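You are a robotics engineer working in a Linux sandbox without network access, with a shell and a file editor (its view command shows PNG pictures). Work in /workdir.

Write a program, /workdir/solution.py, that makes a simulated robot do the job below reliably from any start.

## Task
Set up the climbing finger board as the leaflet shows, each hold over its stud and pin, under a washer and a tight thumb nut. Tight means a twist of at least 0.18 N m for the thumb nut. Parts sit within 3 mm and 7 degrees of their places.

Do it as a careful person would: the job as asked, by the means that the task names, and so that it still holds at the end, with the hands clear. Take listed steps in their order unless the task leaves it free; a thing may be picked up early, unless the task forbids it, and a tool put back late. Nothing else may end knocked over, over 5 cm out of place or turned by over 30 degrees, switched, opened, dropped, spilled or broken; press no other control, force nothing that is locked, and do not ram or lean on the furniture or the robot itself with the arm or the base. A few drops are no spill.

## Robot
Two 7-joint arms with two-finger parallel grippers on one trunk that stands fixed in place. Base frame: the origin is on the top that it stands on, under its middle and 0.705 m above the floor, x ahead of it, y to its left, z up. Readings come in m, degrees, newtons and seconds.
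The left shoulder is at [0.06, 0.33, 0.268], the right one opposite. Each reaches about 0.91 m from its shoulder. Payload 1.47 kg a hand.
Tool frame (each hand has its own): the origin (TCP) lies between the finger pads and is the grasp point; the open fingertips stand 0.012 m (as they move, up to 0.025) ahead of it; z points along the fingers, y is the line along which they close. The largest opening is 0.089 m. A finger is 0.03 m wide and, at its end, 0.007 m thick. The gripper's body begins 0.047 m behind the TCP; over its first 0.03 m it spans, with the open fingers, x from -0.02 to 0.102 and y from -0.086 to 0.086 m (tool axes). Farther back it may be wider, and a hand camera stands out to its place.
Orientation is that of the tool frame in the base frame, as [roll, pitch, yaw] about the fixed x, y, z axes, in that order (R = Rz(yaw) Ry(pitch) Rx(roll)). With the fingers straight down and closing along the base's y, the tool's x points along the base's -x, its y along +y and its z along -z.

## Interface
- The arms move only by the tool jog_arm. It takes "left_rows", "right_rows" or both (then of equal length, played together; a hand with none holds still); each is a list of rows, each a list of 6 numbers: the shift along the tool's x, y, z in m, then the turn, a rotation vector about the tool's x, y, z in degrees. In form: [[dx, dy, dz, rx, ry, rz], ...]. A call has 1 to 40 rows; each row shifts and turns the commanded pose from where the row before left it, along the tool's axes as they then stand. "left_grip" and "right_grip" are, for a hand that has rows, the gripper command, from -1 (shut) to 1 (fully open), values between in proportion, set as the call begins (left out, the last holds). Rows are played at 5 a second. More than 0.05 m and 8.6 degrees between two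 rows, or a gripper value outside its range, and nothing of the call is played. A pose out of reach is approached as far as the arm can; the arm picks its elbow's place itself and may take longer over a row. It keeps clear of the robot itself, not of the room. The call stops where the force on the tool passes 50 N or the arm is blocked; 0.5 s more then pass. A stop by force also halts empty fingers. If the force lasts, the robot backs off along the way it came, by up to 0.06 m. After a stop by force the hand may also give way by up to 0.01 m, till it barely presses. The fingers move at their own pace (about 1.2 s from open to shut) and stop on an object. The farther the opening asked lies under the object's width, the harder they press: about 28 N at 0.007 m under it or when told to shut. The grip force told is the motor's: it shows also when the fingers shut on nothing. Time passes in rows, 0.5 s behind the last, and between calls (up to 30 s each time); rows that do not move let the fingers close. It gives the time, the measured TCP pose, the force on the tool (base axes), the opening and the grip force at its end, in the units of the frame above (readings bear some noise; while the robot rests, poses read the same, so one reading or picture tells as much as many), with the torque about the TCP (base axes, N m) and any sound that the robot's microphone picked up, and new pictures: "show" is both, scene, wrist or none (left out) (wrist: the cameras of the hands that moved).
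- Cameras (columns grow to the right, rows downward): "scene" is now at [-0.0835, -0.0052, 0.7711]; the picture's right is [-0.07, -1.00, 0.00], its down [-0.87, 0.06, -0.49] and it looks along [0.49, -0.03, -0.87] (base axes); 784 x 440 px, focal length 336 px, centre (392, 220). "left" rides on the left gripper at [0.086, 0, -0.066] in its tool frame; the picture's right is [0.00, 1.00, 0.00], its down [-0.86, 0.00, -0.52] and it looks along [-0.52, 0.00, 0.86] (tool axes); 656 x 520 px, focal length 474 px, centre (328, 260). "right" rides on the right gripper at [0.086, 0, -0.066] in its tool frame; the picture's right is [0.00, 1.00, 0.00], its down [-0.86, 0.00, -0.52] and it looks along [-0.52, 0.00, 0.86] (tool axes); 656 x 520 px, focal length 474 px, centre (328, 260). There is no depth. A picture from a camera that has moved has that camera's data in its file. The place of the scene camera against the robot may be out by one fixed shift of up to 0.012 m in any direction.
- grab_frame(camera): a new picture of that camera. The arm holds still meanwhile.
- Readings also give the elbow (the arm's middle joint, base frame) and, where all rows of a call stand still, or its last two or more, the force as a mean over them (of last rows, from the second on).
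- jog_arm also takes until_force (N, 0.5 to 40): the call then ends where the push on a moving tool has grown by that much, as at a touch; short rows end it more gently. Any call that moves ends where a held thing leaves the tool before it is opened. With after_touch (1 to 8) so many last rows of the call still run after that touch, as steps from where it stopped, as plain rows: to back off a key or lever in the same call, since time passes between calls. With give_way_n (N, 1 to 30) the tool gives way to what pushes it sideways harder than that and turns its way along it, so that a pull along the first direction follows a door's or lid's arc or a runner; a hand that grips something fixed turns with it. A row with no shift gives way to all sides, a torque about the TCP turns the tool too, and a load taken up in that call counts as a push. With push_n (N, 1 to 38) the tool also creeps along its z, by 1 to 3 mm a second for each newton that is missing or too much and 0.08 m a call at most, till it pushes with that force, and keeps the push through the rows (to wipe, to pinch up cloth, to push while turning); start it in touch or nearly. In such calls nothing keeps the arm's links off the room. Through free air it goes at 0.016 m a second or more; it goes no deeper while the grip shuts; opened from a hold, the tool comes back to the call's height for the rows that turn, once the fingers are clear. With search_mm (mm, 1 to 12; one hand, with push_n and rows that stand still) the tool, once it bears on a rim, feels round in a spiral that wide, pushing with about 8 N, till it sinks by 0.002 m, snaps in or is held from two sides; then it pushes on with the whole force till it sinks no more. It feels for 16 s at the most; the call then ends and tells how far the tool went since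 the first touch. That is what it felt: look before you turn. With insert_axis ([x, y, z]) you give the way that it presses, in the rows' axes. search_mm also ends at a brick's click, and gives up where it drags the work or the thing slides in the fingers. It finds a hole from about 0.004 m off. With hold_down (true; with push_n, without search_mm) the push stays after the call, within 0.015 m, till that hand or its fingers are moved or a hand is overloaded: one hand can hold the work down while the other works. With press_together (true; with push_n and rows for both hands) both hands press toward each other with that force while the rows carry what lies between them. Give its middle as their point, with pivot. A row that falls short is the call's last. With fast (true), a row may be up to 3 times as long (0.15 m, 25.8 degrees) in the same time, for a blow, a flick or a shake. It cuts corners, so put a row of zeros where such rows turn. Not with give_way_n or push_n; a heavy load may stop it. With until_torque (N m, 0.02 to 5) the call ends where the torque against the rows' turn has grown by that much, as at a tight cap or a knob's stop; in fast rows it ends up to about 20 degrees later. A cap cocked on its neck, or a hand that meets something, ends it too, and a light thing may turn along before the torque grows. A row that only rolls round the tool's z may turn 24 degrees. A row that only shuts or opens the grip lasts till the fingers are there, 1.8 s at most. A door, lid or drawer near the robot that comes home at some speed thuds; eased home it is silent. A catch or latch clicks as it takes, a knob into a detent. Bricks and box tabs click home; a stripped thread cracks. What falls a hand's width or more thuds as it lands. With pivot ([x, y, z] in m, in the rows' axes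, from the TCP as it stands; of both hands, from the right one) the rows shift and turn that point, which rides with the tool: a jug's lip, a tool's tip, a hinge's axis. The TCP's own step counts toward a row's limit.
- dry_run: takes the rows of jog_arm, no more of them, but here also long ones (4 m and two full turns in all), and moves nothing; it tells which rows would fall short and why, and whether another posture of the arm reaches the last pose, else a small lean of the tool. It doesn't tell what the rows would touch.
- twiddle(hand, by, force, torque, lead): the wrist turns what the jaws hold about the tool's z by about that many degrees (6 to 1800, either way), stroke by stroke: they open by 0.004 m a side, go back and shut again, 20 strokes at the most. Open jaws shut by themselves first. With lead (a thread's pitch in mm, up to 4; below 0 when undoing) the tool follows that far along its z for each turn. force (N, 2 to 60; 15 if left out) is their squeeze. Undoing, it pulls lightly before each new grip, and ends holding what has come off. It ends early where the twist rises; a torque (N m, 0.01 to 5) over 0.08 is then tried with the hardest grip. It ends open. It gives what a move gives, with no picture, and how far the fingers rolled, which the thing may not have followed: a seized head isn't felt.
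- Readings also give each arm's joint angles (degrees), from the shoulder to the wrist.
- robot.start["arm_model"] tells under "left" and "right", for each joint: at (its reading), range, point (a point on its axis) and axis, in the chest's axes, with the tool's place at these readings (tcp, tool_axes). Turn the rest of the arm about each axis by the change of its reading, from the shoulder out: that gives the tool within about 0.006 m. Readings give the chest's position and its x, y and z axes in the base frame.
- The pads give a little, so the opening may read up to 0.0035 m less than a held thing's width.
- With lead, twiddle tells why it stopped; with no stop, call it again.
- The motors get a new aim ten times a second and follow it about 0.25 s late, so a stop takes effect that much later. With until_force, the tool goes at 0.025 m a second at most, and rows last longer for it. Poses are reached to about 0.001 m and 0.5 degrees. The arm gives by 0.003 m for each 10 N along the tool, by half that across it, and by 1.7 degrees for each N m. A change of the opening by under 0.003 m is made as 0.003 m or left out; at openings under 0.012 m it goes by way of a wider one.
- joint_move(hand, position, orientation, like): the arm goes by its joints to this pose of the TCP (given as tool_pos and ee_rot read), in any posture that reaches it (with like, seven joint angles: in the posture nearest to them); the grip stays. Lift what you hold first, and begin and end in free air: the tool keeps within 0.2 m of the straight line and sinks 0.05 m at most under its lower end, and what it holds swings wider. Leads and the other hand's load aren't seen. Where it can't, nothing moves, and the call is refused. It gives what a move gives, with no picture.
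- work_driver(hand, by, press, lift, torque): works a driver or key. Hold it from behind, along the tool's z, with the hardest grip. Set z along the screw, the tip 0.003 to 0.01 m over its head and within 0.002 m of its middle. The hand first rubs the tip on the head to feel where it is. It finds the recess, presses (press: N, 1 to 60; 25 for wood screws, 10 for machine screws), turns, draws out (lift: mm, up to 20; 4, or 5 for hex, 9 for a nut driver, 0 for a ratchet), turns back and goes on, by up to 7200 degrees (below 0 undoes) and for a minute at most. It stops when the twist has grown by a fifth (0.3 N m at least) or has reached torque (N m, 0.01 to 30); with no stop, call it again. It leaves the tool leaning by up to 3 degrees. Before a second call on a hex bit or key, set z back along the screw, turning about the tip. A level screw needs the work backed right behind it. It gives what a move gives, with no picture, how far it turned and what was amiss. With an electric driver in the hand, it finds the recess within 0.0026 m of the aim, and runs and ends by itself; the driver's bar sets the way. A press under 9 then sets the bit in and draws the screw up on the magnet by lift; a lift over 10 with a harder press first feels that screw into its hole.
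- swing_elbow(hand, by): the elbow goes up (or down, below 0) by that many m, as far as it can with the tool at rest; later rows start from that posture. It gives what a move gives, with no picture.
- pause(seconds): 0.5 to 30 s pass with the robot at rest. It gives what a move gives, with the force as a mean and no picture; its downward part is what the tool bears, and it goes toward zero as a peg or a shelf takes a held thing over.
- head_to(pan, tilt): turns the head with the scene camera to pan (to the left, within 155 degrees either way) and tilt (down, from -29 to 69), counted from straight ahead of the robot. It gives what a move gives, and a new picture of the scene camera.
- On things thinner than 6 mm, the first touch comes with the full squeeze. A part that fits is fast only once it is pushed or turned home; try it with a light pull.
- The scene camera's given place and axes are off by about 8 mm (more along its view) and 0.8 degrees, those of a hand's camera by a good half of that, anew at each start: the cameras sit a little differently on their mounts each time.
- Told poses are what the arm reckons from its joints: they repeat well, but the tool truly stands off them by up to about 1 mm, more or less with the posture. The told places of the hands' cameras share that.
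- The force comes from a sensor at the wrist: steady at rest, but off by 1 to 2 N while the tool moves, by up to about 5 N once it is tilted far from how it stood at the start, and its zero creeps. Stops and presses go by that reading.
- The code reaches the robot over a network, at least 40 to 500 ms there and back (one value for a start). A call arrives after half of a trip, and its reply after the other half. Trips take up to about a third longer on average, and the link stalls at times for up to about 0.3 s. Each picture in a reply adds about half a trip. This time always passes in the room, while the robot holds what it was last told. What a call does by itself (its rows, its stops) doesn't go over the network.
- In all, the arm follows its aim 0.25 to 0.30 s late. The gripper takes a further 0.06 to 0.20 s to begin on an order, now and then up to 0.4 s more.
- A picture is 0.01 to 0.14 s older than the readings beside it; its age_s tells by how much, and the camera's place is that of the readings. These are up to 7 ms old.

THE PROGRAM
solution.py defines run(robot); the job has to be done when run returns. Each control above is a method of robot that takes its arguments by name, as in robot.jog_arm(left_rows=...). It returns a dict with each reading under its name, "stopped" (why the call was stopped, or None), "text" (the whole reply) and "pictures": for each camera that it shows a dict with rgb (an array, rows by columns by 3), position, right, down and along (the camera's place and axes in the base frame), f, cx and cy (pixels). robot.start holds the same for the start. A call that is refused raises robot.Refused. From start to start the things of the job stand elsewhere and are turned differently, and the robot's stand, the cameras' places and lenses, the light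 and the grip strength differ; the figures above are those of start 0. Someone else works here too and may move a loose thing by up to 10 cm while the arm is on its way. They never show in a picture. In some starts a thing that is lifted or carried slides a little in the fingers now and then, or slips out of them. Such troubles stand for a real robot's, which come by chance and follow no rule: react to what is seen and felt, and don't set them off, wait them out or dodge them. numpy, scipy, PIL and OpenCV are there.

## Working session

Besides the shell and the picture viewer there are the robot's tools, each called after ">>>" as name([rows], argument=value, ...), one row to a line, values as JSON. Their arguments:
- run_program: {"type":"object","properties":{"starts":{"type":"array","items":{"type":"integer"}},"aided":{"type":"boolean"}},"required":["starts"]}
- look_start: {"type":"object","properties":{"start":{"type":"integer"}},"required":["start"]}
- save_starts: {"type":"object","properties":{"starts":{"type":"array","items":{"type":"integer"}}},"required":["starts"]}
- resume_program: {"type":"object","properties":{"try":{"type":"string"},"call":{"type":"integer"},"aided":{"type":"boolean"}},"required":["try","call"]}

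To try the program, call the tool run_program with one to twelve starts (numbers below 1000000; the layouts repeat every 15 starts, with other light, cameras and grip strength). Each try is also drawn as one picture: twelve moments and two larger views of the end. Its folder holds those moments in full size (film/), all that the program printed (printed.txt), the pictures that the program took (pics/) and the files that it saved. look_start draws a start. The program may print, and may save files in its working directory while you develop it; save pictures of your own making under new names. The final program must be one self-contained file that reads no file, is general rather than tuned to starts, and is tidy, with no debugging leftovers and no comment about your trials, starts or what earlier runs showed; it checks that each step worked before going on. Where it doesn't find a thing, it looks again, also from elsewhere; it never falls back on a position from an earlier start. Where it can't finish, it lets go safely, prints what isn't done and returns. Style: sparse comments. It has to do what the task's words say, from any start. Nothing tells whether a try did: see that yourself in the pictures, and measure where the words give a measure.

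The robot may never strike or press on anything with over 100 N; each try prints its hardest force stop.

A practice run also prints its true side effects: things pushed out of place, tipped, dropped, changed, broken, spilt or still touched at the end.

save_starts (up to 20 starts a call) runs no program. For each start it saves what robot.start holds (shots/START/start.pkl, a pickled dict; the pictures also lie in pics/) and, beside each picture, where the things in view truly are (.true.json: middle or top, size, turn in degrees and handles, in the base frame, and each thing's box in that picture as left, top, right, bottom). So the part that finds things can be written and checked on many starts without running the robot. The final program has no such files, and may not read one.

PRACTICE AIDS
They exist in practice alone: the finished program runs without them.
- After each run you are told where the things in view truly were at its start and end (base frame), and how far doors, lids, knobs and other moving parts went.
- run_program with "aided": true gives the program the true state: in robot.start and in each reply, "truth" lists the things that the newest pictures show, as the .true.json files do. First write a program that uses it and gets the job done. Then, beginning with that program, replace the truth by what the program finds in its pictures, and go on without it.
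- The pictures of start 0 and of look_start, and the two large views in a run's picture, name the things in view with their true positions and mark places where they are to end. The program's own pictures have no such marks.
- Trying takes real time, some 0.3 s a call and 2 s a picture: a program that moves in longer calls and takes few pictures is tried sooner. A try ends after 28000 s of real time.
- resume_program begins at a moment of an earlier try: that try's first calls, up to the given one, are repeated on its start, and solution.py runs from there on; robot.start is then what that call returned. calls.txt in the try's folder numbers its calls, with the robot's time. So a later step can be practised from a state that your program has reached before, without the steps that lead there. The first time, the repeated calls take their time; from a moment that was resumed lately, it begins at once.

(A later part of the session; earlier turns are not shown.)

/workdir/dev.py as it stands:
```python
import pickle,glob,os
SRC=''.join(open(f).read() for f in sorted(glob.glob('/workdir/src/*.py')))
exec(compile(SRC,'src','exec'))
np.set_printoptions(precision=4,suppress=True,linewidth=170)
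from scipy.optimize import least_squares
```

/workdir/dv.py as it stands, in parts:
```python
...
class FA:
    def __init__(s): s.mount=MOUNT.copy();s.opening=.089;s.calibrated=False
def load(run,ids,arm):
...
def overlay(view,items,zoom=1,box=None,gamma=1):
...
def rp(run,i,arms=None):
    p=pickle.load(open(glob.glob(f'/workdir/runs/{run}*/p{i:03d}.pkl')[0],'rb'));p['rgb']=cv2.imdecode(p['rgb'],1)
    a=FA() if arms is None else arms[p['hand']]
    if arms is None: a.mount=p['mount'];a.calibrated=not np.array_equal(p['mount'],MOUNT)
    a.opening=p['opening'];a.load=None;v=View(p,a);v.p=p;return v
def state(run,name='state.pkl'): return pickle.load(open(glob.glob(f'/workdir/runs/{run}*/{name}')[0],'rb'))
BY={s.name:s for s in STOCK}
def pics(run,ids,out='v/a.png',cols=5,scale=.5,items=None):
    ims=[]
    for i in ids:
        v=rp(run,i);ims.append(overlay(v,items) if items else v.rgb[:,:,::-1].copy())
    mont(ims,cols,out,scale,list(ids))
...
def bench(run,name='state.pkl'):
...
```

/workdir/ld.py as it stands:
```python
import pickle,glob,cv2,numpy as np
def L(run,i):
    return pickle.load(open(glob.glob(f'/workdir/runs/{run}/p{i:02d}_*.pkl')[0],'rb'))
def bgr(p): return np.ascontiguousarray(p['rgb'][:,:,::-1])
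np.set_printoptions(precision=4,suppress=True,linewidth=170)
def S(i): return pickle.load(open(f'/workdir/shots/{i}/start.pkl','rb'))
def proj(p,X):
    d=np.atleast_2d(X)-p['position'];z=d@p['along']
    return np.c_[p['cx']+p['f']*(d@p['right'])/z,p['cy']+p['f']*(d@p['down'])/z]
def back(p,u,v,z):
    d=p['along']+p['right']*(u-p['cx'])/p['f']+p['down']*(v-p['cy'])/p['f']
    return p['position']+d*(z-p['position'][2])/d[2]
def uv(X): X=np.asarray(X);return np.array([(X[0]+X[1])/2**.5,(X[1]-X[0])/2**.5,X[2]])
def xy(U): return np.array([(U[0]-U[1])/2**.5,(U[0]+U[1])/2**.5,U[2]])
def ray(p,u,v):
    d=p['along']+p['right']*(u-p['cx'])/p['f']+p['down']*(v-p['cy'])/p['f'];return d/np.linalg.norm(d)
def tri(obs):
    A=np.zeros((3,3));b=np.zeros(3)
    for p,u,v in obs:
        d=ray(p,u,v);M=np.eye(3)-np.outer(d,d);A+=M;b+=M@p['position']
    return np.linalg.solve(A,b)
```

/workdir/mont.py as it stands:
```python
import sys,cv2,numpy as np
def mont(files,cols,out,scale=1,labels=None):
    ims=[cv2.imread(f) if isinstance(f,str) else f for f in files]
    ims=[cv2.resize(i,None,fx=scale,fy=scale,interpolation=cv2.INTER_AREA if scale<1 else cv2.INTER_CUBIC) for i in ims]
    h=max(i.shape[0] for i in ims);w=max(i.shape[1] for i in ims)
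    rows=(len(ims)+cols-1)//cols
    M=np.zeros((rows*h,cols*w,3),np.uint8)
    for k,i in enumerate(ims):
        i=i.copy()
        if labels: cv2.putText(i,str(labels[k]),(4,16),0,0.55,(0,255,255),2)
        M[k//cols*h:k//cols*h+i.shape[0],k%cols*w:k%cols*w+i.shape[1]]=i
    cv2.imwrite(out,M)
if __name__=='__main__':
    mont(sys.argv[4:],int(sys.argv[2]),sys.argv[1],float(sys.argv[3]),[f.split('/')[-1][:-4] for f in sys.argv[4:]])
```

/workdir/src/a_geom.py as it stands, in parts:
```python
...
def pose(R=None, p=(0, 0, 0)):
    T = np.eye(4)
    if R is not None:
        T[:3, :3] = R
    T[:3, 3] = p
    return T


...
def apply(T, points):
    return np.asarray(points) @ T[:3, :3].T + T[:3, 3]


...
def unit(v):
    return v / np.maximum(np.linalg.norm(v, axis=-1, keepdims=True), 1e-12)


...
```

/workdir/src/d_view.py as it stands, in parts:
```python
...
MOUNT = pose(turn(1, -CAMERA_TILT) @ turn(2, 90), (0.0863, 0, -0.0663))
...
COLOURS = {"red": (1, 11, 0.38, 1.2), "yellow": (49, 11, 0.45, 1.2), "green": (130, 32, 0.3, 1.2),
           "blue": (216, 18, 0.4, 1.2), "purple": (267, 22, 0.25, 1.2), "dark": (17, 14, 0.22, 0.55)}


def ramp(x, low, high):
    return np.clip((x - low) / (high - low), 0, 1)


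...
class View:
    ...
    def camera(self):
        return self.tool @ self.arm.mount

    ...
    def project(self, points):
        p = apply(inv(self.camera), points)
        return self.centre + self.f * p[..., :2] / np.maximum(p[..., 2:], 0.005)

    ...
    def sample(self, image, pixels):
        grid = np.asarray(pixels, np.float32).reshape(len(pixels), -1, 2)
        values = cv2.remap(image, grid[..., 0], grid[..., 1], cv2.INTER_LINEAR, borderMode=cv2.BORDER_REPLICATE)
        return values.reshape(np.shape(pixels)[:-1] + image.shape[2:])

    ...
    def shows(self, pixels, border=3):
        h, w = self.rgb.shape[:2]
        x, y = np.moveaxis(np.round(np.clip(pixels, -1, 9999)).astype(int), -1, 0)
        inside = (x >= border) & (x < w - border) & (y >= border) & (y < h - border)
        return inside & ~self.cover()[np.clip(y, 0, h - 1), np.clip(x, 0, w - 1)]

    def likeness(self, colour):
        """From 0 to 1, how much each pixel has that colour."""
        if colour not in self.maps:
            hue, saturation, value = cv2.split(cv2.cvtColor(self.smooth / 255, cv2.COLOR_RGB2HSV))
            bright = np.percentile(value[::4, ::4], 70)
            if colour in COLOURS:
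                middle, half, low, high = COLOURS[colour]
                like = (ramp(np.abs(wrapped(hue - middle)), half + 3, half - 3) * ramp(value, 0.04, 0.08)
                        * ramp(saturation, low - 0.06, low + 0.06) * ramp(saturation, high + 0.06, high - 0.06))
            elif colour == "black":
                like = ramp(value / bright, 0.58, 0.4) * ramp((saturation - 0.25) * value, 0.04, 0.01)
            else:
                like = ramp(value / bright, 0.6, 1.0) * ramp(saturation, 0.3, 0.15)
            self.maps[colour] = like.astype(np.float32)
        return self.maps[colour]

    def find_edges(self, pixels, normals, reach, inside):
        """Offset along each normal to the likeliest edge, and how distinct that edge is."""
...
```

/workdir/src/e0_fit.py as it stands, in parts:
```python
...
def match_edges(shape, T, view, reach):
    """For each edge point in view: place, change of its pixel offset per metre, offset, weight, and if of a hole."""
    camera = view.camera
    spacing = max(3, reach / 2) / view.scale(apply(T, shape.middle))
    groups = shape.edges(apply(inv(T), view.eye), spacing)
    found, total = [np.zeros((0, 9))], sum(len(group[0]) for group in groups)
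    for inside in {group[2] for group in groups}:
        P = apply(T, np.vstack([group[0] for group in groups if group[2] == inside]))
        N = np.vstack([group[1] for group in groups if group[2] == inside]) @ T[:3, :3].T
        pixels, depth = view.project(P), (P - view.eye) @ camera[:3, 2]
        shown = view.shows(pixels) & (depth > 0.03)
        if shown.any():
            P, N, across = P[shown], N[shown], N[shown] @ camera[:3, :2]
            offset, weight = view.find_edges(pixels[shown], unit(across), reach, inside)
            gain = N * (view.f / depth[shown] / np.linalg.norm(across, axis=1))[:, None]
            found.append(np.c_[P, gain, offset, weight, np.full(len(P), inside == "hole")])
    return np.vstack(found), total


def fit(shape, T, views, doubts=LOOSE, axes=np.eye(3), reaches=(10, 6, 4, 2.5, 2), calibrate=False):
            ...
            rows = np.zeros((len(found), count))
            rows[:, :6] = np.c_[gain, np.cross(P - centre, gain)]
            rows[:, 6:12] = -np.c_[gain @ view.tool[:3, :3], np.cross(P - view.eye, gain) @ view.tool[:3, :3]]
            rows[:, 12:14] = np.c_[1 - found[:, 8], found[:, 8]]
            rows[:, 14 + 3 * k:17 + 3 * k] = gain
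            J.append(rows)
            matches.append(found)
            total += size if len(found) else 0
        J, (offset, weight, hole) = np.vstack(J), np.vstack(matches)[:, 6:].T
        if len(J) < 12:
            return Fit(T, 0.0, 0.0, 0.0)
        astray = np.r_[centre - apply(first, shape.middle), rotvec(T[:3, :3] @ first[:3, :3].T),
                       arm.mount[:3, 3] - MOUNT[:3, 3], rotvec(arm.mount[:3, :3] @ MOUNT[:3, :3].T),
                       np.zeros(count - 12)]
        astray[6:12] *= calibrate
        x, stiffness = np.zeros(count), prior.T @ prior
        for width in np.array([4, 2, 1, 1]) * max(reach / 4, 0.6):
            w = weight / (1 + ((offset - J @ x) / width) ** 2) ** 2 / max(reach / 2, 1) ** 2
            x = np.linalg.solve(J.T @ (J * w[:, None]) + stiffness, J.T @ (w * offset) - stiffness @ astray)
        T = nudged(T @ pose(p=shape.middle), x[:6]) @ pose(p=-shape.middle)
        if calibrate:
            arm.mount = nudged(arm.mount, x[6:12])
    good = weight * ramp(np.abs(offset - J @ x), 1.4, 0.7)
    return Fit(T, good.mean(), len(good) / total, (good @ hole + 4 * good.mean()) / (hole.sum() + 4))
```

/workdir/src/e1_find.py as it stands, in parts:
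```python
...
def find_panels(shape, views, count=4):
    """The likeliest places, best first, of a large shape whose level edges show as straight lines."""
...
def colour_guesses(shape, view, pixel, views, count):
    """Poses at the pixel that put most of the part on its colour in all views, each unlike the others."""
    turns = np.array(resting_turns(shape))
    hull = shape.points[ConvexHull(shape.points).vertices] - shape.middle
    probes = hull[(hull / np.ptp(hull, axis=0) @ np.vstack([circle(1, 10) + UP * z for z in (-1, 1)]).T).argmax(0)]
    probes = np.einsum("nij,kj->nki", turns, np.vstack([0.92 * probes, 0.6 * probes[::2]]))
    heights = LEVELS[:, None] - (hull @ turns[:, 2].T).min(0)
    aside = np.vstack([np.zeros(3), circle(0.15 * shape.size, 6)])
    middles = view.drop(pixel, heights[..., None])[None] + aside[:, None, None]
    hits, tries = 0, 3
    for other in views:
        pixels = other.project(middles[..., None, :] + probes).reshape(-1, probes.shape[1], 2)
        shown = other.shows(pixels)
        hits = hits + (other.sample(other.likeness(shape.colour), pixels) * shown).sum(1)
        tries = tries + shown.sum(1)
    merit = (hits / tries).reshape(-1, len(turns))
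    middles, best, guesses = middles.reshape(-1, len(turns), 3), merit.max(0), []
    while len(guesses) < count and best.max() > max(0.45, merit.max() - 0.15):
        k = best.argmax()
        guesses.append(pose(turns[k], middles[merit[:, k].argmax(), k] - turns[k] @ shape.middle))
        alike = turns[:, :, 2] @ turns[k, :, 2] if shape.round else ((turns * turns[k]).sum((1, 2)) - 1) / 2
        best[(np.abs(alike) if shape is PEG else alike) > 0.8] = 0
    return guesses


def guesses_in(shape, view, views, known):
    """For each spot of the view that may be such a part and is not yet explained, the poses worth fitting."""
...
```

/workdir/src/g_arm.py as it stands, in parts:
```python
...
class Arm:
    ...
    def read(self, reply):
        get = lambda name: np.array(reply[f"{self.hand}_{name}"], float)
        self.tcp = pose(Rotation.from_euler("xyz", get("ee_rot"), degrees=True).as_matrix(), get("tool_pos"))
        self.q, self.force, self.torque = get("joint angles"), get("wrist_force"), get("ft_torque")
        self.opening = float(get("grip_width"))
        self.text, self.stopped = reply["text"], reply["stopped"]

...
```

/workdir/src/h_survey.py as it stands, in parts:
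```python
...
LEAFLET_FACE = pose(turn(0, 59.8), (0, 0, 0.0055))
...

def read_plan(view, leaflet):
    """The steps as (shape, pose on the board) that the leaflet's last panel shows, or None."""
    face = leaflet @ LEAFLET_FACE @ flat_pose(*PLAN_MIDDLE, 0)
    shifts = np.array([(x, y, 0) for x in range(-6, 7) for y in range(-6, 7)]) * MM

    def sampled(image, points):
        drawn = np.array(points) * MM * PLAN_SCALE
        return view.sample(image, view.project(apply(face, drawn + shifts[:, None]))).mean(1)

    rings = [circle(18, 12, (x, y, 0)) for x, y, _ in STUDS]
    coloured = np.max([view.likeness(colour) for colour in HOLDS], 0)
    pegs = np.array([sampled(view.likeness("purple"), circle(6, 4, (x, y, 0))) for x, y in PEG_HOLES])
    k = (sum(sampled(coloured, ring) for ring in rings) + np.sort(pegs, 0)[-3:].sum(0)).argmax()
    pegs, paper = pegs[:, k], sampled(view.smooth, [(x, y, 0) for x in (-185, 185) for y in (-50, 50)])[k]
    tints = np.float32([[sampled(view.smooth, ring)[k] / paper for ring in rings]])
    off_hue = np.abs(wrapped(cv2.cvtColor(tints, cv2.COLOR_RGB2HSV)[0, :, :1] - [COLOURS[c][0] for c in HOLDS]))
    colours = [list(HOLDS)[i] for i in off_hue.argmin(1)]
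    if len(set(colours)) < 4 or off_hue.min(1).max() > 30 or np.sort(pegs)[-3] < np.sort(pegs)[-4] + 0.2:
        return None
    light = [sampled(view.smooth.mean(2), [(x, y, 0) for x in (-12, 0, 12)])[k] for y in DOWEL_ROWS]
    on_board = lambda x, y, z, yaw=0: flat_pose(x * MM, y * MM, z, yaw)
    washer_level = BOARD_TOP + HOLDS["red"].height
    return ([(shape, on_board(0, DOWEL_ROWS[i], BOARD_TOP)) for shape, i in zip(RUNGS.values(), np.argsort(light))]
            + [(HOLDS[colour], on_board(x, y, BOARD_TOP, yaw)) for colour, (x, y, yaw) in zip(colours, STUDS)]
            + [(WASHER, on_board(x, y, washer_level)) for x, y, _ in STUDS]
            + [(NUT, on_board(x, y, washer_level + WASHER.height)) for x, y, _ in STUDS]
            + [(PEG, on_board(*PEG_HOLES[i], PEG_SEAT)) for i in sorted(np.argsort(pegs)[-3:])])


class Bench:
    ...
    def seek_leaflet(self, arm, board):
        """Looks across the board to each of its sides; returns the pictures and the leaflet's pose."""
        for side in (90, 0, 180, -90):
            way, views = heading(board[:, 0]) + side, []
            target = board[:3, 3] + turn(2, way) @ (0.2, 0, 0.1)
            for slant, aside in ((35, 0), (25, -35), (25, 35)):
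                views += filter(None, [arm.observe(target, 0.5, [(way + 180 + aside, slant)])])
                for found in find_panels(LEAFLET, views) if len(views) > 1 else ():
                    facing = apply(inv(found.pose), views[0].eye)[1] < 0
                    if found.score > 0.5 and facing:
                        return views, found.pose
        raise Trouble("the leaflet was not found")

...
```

View /workdir/v/a.png

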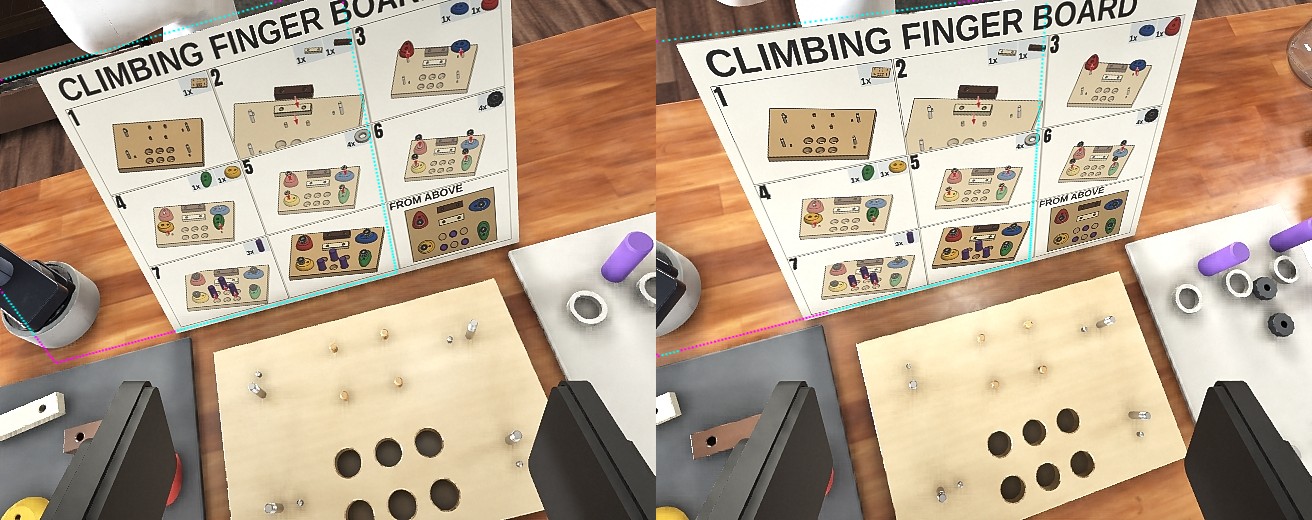

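```bash
cd /workdir; python - <<'E'
import re
p='src/h_survey.py';s=open(p).read()
s=s.replace('''def read_plan(view, leaflet):''','''def paper_share(views, leaflet):
    """How white the worse of the two side margins of a leaflet in that place would be."""
    shares = []
    for side in (-1, 1):
        margin = apply(leaflet @ LEAFLET_FACE, [(side * x, y, 0) for x in (0.19, 0.2) for y in np.arange(0.01, 0.25, 0.01)])
        seen = [view.sample(view.likeness("white"), view.project(margin))[view.shows(view.project(margin))]
                for view in views]
        shares.append(np.concatenate(seen + [np.zeros(8)]).mean())
    return min(shares)


def read_plan(view, leaflet):''')
s=s.replace('''                for found in find_panels(LEAFLET, views) if len(views) > 1 else ():
                    facing = apply(inv(found.pose), views[0].eye)[1] < 0
                    if found.score > 0.5 and facing:
                        return views, found.pose
''','''                fits = find_panels(LEAFLET, views, 6) if len(views) > 1 else []
                fits = [f for f in fits if apply(inv(f.pose), views[0].eye)[1] < 0 and paper_share(views, f.pose) > 0.35]
                found = max(fits, key=lambda f: f.score * f.seen, default=None)
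                if found and found.score > 0.5:
                    return views, found.pose
''')
open(p,'w').write(s)
E
cat > t.py <<'E'
from dv import *
for s in range(8):
    V=[rp(f'012_start{s}',i) for i in (1,2)]
    print(s,[(round(f.pose[0,3],2),round(f.score,2),round(f.seen,2),round(paper_share(V,f.pose),2)) for f in find_panels(LEAFLET,V,6)])
pics('012_start0',list(range(10,15))+list(range(21,26)),cols=5,scale=.5,items=[(BY[n],T) for n,T,_ in state('012_start0')['parts']])
E
python t.py | sed 's/np.float64//g;s/np.float32//g'
```

```text
0 [((0.3), (0.81), 0.76, (0.83)), ((0.26), (0.51), 0.85, (0.07)), ((0.17), (0.51), 1.0, (0.58)), ((0.28), (0.49), 0.74, (0.0)), ((0.3), (0.48), 0.84, (0.0)), ((0.12), (0.41), 0.9, (0.05))]
1 [((0.3), (0.97), 0.76, (0.83)), ((0.3), (0.51), 0.81, (0.0)), ((0.24), (0.51), 0.92, (0.14)), ((0.16), (0.48), 1.0, (0.54)), ((0.25), (0.35), 0.97, (0.34)), ((0.23), (0.24), 0.95, (0.28))]
2 [((0.31), (0.99), 0.77, (0.84)), ((0.24), (0.62), 0.6, (0.01)), ((0.28), (0.61), 0.71, (0.0)), ((0.35), (0.52), 0.74, (0.0)), ((0.31), (0.48), 0.81, (0.0)), ((0.25), (0.28), 0.95, (0.37))]
3 [((0.31), (0.63), 0.8, (0.87)), ((0.16), (0.44), 1.0, (0.6)), ((0.11), (0.39), 0.9, (0.02)), ((0.06), (0.38), 0.74, (0.0)), ((0.45), (0.37), 0.88, (0.23)), ((0.11), (0.32), 0.88, (0.0))]
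4 [((0.31), (0.89), 0.78, (0.83)), ((0.21), (0.77), 0.55, (0.01)), ((0.37), (0.41), 0.9, (0.03)), ((0.26), (0.4), 0.96, (0.28)), ((0.09), (0.38), 0.76, (0.0)), ((0.31), (0.36), 0.81, (0.0))]
5 [((0.22), (0.85), 0.57, (0.01)), ((0.32), (0.83), 0.8, (0.85)), ((0.36), (0.52), 0.79, (0.0)), ((0.26), (0.44), 0.94, (0.24)), ((0.25), (0.43), 0.95, (0.4)), ((0.21), (0.34), 0.97, (0.56))]
6 [((0.31), (0.99), 0.8, (0.86)), ((0.2), (0.5), 0.99, (0.52)), ((0.25), (0.49), 0.89, (0.13)), ((0.17), (0.48), 1.0, (0.63)), ((0.45), (0.42), 0.89, (0.12)), ((0.12), (0.41), 0.92, (0.04))]
7 [((0.3), (0.98), 0.78, (0.83)), ((0.2), (0.85), 0.55, (0.01)), ((0.26), (0.61), 0.68, (0.0)), ((0.3), (0.44), 0.82, (0.0)), ((0.08), (0.38), 0.76, (0.0)), ((0.25), (0.38), 0.97, (0.25))]
```

View /workdir/v/a.png

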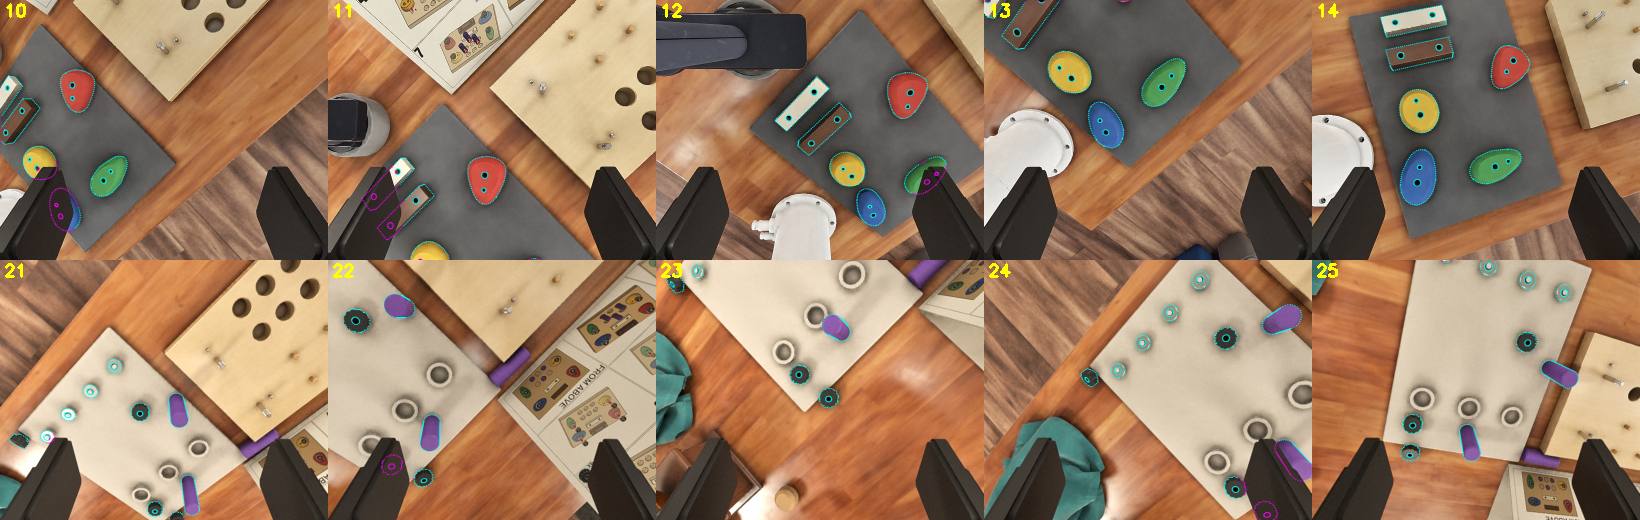

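```bash
cd /workdir; sed -i 's/paper_share(views, f.pose) > 0.35/paper_share(views, f.pose) > 0.5/' src/h_survey.py; cat > t.py <<'E'
from dv import *
V=[rp('012_start0',i) for i in range(21,26)]
job=bench('012_start0')
known=[Fit(p.pose,9,1,1) for p in job.room.parts if p.shape is PEG]
out=[]
for v in V:
    for G in guesses_in(PEG,v,V,known):
        for T in G:
            sh=[w for w in V if w.shows(w.project(apply(T,PEG.middle)))]
            f=fit(PEG,T,sh,doubts=(10, 10, 6, 15, 15, 20), reaches=(12, 8, 5, 3, 2));f=fit(PEG,f.pose,sh,reaches=(4,2.5,2))
            print(apply(T,PEG.middle),T[:3,2],'->',apply(f.pose,PEG.middle),f.pose[:3,2],round(f.score,2),len(sh));out.append(f)
f=max(out,key=lambda f:f.score)
print(apply(inv(job.arms[1].board),apply(f.pose,[(0,0,0),(0,0,.07)])))
mont([overlay(v,[(PEG,f.pose)],2,(apply(f.pose,PEG.middle),160,160)) for v in V],5,'v/a.png',1)
E
python t.py
```

```text
[0.4578 0.2919 0.0364] [ 0.2988 -0.2988  0.9063] -> [0.4617 0.2997 0.0414] [ 0.2229 -0.2752  0.9352] 0.3 3
[0.4504 0.2874 0.0311] [-0.1983 -0.7399  0.6428] -> [0.444  0.2893 0.0293] [-0.3906 -0.6835  0.6166] 0.28 3
[0.4333 0.2958 0.0125] [0.866 0.5   0.   ] -> [0.4373 0.2935 0.0179] [ 0.7839  0.6069 -0.1308] 0.26 4
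[0.4434 0.2894 0.0311] [-0.383  -0.6634  0.6428] -> [0.4441 0.2894 0.0293] [-0.3946 -0.6857  0.6117] 0.28 3
[0.4554 0.315  0.0454] [0.1094 0.4082 0.9063] -> [0.459 0.316 0.041] [0.125  0.2717 0.9542] 0.18 4
[0.4541 0.3063 0.0364] [ 0.2988 -0.2988  0.9063] -> [0.4623 0.2999 0.0427] [ 0.2115 -0.261   0.9419] 0.18 4
[0.4324 0.2963 0.0125] [0.866 0.5   0.   ] -> [0.4372 0.2934 0.0181] [ 0.7787  0.6102 -0.1457] 0.29 4
[0.4586 0.2951 0.0364] [ 0.2113 -0.366   0.9063] -> [0.4576 0.2954 0.0421] [ 0.0646 -0.4124  0.9087] 0.24 3
[[0.1799 0.1243 0.0094]
 [0.1771 0.0997 0.0748]]
```

View /workdir/v/a.png

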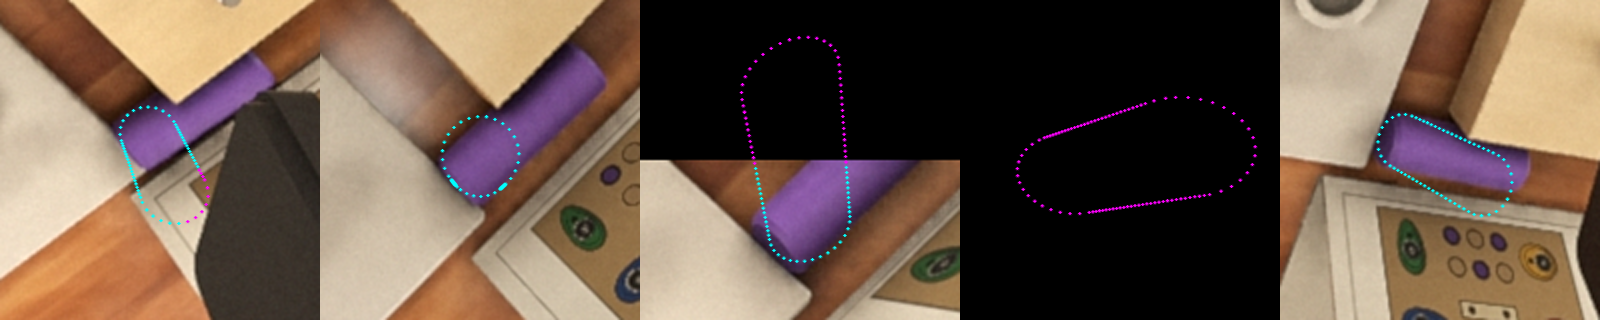

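```bash
cd /workdir; python - <<'E'
p='src/d_view.py';s=open(p).read()
s=s.replace('''    def likeness(self, colour):''','''    def sees(self, points, border=3):
        """Which points are in the picture and not behind the board."""
        seen = self.shows(self.project(points), border)
        if self.arm.board is not None:
            p, eye = (apply(inv(self.arm.board), each) for each in (points, self.eye))
            crossing = p + (eye - p) * (BOARD_TOP - p[..., 2:]) / (eye[2] - p[..., 2:])
            over = (np.abs(crossing[..., :2]) < BOARD.points[:, :2].max(0) + MM).all(-1)
            seen = seen & ~(over & (p[..., 2] < BOARD_TOP - 3 * MM))
        return seen

    def likeness(self, colour):''')
open(p,'w').write(s)
p='src/e0_fit.py';s=open(p).read()
s=s.replace("shown = view.shows(pixels) & (depth > 0.03)","shown = view.sees(P) & (depth > 0.03)")
open(p,'w').write(s)
p='src/e1_find.py';s=open(p).read()
s=s.replace('''        pixels = other.project(middles[..., None, :] + probes).reshape(-1, probes.shape[1], 2)
        shown = other.shows(pixels)
        hits = hits + (other.sample(other.likeness(shape.colour), pixels) * shown).sum(1)
''','''        points = (middles[..., None, :] + probes).reshape(-1, probes.shape[1], 3)
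        shown = other.sees(points)
        hits = hits + (other.sample(other.likeness(shape.colour), other.project(points)) * shown).sum(1)
''')
open(p,'w').write(s)
p='dv.py';s=open(p).read()
s=s.replace("s.calibrated=False","s.calibrated=False;s.board=None").replace("a.calibrated=not np.array_equal(p['mount'],MOUNT)","a.calibrated=not np.array_equal(p['mount'],MOUNT);a.board=p['board']")
open(p,'w').write(s)
E
python t.py
```

```text
[0.4578 0.2919 0.0364] [ 0.2988 -0.2988  0.9063] -> [0.4616 0.2998 0.0406] [ 0.2245 -0.2726  0.9356] 0.3 3
[0.4504 0.2874 0.0311] [-0.1983 -0.7399  0.6428] -> [0.4439 0.2895 0.0288] [-0.4017 -0.6885  0.6038] 0.27 3
[0.438  0.2931 0.0125] [0.7071 0.7071 0.    ] -> [0.4384 0.2919 0.0133] [0.7459 0.6659 0.0167] 0.47 4
[0.4497 0.2911 0.0364] [ 0.1094 -0.4082  0.9063] -> [0.4499 0.2909 0.0373] [-0.1857 -0.5837  0.7904] 0.28 3
[0.4554 0.315  0.0454] [0.1094 0.4082 0.9063] -> [0.459 0.316 0.041] [0.125  0.2717 0.9542] 0.18 4
[0.446  0.3006 0.0125] [0.7071 0.7071 0.    ] -> [0.4441 0.2963 0.0148] [ 0.7237  0.6892 -0.0347] 0.25 4
[0.4372 0.288  0.0125] [0.7071 0.7071 0.    ] -> [0.4375 0.2924 0.0116] [ 0.7258  0.6873 -0.0284] 0.5 3
[0.4586 0.2951 0.0364] [ 0.2113 -0.366   0.9063] -> [0.4576 0.2954 0.0421] [ 0.0646 -0.4124  0.9087] 0.24 3
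[[0.1214 0.1252 0.0133]
 [0.1913 0.1229 0.0113]]
```

View /workdir/v/a.png

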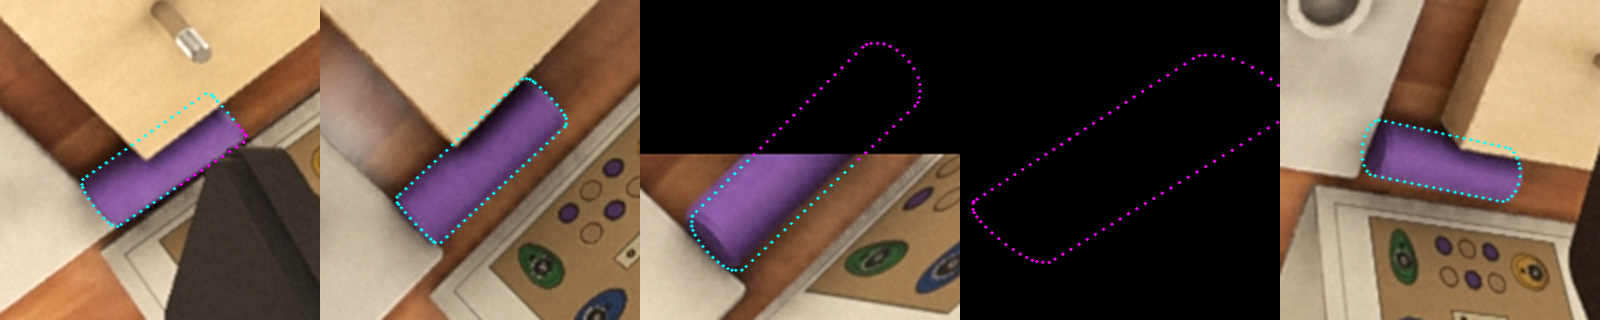

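```bash
cd /workdir; cat >> t.py <<'E'
sh=[V[i] for i in (0,1,2,4)]
for k in range(4):
    f=fit(PEG,f.pose,sh,reaches=(8,6,4,3,2));print(apply(f.pose,PEG.middle),f.pose[:3,2],f.score,[round(fit(PEG,f.pose,[v],(.01,)*6,reaches=(2,)).score,2) for v in sh])
ims=[]
for v in sh:
    ims.append(overlay(v,[(PEG,f.pose)],3,(apply(f.pose,PEG.middle),130,130)))
for v in sh:
    v.rgb=np.repeat((v.likeness('purple')*255).astype(np.uint8)[...,None],3,2);ims.append(overlay(v,[(PEG,f.pose)],3,(apply(f.pose,PEG.middle),130,130)))
mont(ims,4,'v/a.png',1)
E
python t.py | tail -4
```

```text
[0.4384 0.2917 0.0136] [0.7387 0.674  0.0015] 0.4689173705519011 [np.float64(0.61), np.float64(0.53), np.float64(0.39), np.float64(0.33)]
[0.4385 0.2918 0.0134] [0.7402 0.6723 0.0124] 0.46511830382492453 [np.float64(0.58), np.float64(0.67), np.float64(0.43), np.float64(0.32)]
[0.4384 0.2916 0.0135] [ 0.7395  0.6731 -0.0043] 0.4666115426060627 [np.float64(0.66), np.float64(0.53), np.float64(0.36), np.float64(0.32)]
[0.4385 0.2918 0.0134] [0.7414 0.671  0.0096] 0.4470209069140025 [np.float64(0.6), np.float64(0.54), np.float64(0.4), np.float64(0.31)]
```

View /workdir/v/a.png

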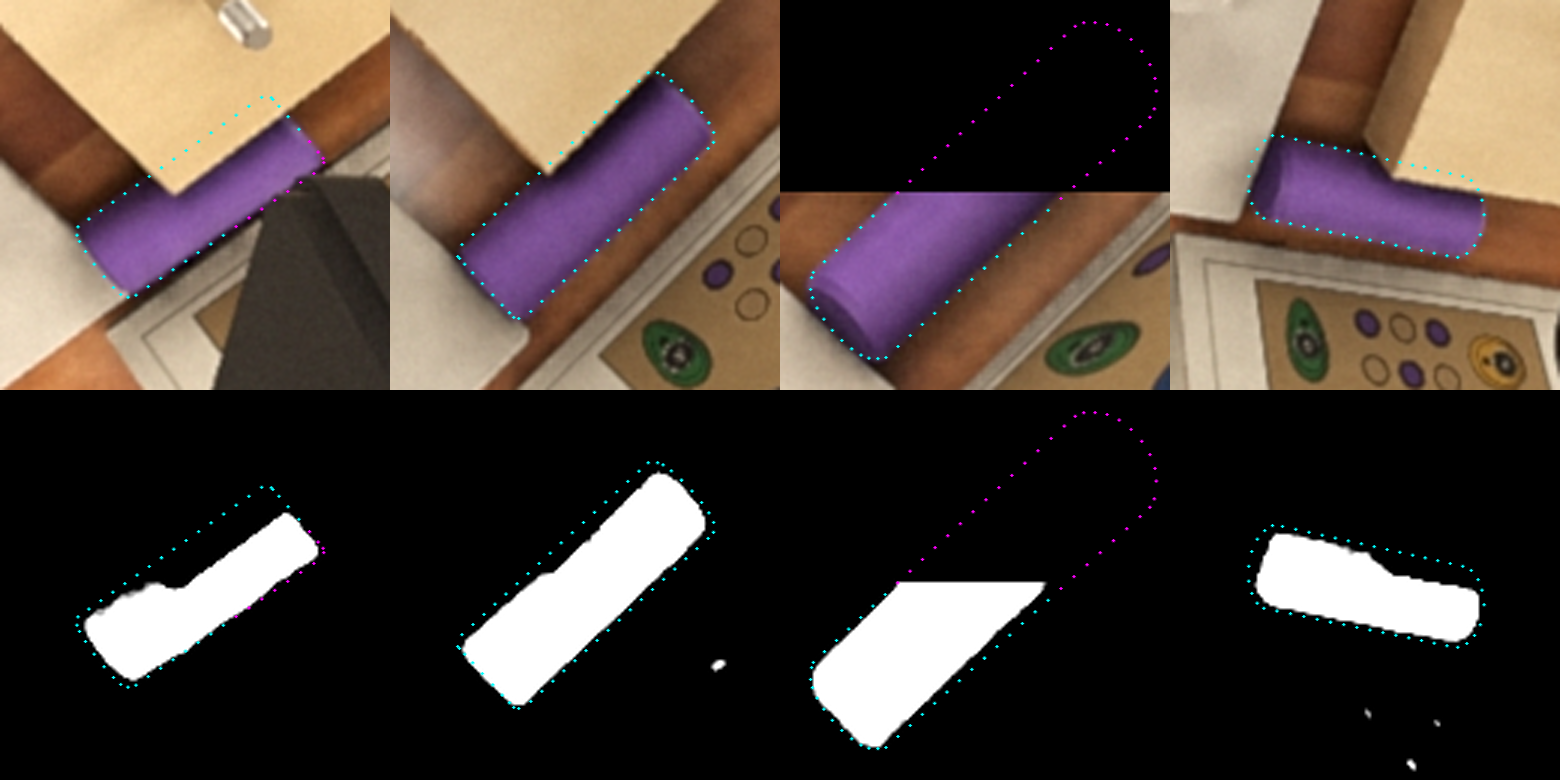

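```bash
cd /workdir; python - <<'E'
p='src/e0_fit.py';s=open(p).read()
s=s.replace('''    """For each edge point in view: place, change of its pixel offset per metre, offset, weight, and if of a hole."""''','''    """For each edge point in view: its place, the change of its pixel offset per metre, that offset, its weight,
    whether it is of a hole, and whether the part's colour ends near it."""''')
s=s.replace("[np.zeros((0, 9))]","[np.zeros((0, 10))]")
s=s.replace('''            P, N, across = P[shown], N[shown], N[shown] @ camera[:3, :2]
            offset, weight = view.find_edges(pixels[shown], unit(across), reach, inside)
''','''            P, N, pixels, across = P[shown], N[shown], pixels[shown], N[shown] @ camera[:3, :2]
            offset, weight = view.find_edges(pixels, unit(across), reach, inside)
            ends = np.zeros(len(P))
            if inside in VIVID:
                within, beyond = (view.sample(view.likeness(inside), pixels + unit(across) * k) for k in (-5, 2))
                ends = within * (1 - beyond)
''')
s=s.replace('np.full(len(P), inside == "hole")])','np.full(len(P), inside == "hole"), ends])')
s=s.replace("J, (offset, weight, hole) =","J, (offset, weight, hole, ends) =")
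s=s.replace("good = weight * ramp(np.abs(offset - J @ x), 1.4, 0.7)","good = np.maximum(weight * ramp(np.abs(offset - J @ x), 1.4, 0.7), 0.6 * ends)")
open(p,'w').write(s)
p='src/d_view.py';s=open(p).read()
s=s.replace('''"dark": (17, 14, 0.22, 0.55)}
''','''"dark": (17, 14, 0.22, 0.55)}
VIVID = set(COLOURS) - {"dark"}
''')
open(p,'w').write(s)
E
python t.py
```

```text
[0.4578 0.2919 0.0364] [ 0.2988 -0.2988  0.9063] -> [0.4616 0.2998 0.0406] [ 0.2245 -0.2726  0.9356] 0.47 3
[0.4504 0.2874 0.0311] [-0.1983 -0.7399  0.6428] -> [0.4439 0.2895 0.0288] [-0.4017 -0.6885  0.6038] 0.52 3
[0.438  0.2931 0.0125] [0.7071 0.7071 0.    ] -> [0.4384 0.2919 0.0133] [0.7459 0.6659 0.0167] 0.74 4
[0.4497 0.2911 0.0364] [ 0.1094 -0.4082  0.9063] -> [0.4499 0.2909 0.0373] [-0.1857 -0.5837  0.7904] 0.46 3
[0.4554 0.315  0.0454] [0.1094 0.4082 0.9063] -> [0.459 0.316 0.041] [0.125  0.2717 0.9542] 0.3 4
[0.446  0.3006 0.0125] [0.7071 0.7071 0.    ] -> [0.4441 0.2963 0.0148] [ 0.7237  0.6892 -0.0347] 0.4 4
[0.4372 0.288  0.0125] [0.7071 0.7071 0.    ] -> [0.4375 0.2924 0.0116] [ 0.7258  0.6873 -0.0284] 0.74 3
[0.4586 0.2951 0.0364] [ 0.2113 -0.366   0.9063] -> [0.4576 0.2954 0.0421] [ 0.0646 -0.4124  0.9087] 0.41 3
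[[0.1214 0.1252 0.0133]
 [0.1913 0.1229 0.0113]]
[0.4384 0.2917 0.0136] [0.7387 0.674  0.0015] 0.7428149724017434 [np.float64(0.81), np.float64(0.74), np.float64(0.71), np.float64(0.67)]
[0.4385 0.2918 0.0134] [0.7402 0.6723 0.0124] 0.7361105876416381 [np.float64(0.79), np.float64(0.81), np.float64(0.74), np.float64(0.67)]
[0.4384 0.2916 0.0135] [ 0.7395  0.6731 -0.0043] 0.7467664067763672 [np.float64(0.83), np.float64(0.74), np.float64(0.72), np.float64(0.68)]
[0.4385 0.2918 0.0134] [0.7414 0.671  0.0096] 0.7324504638909578 [np.float64(0.8), np.float64(0.74), np.float64(0.73), np.float64(0.66)]
```

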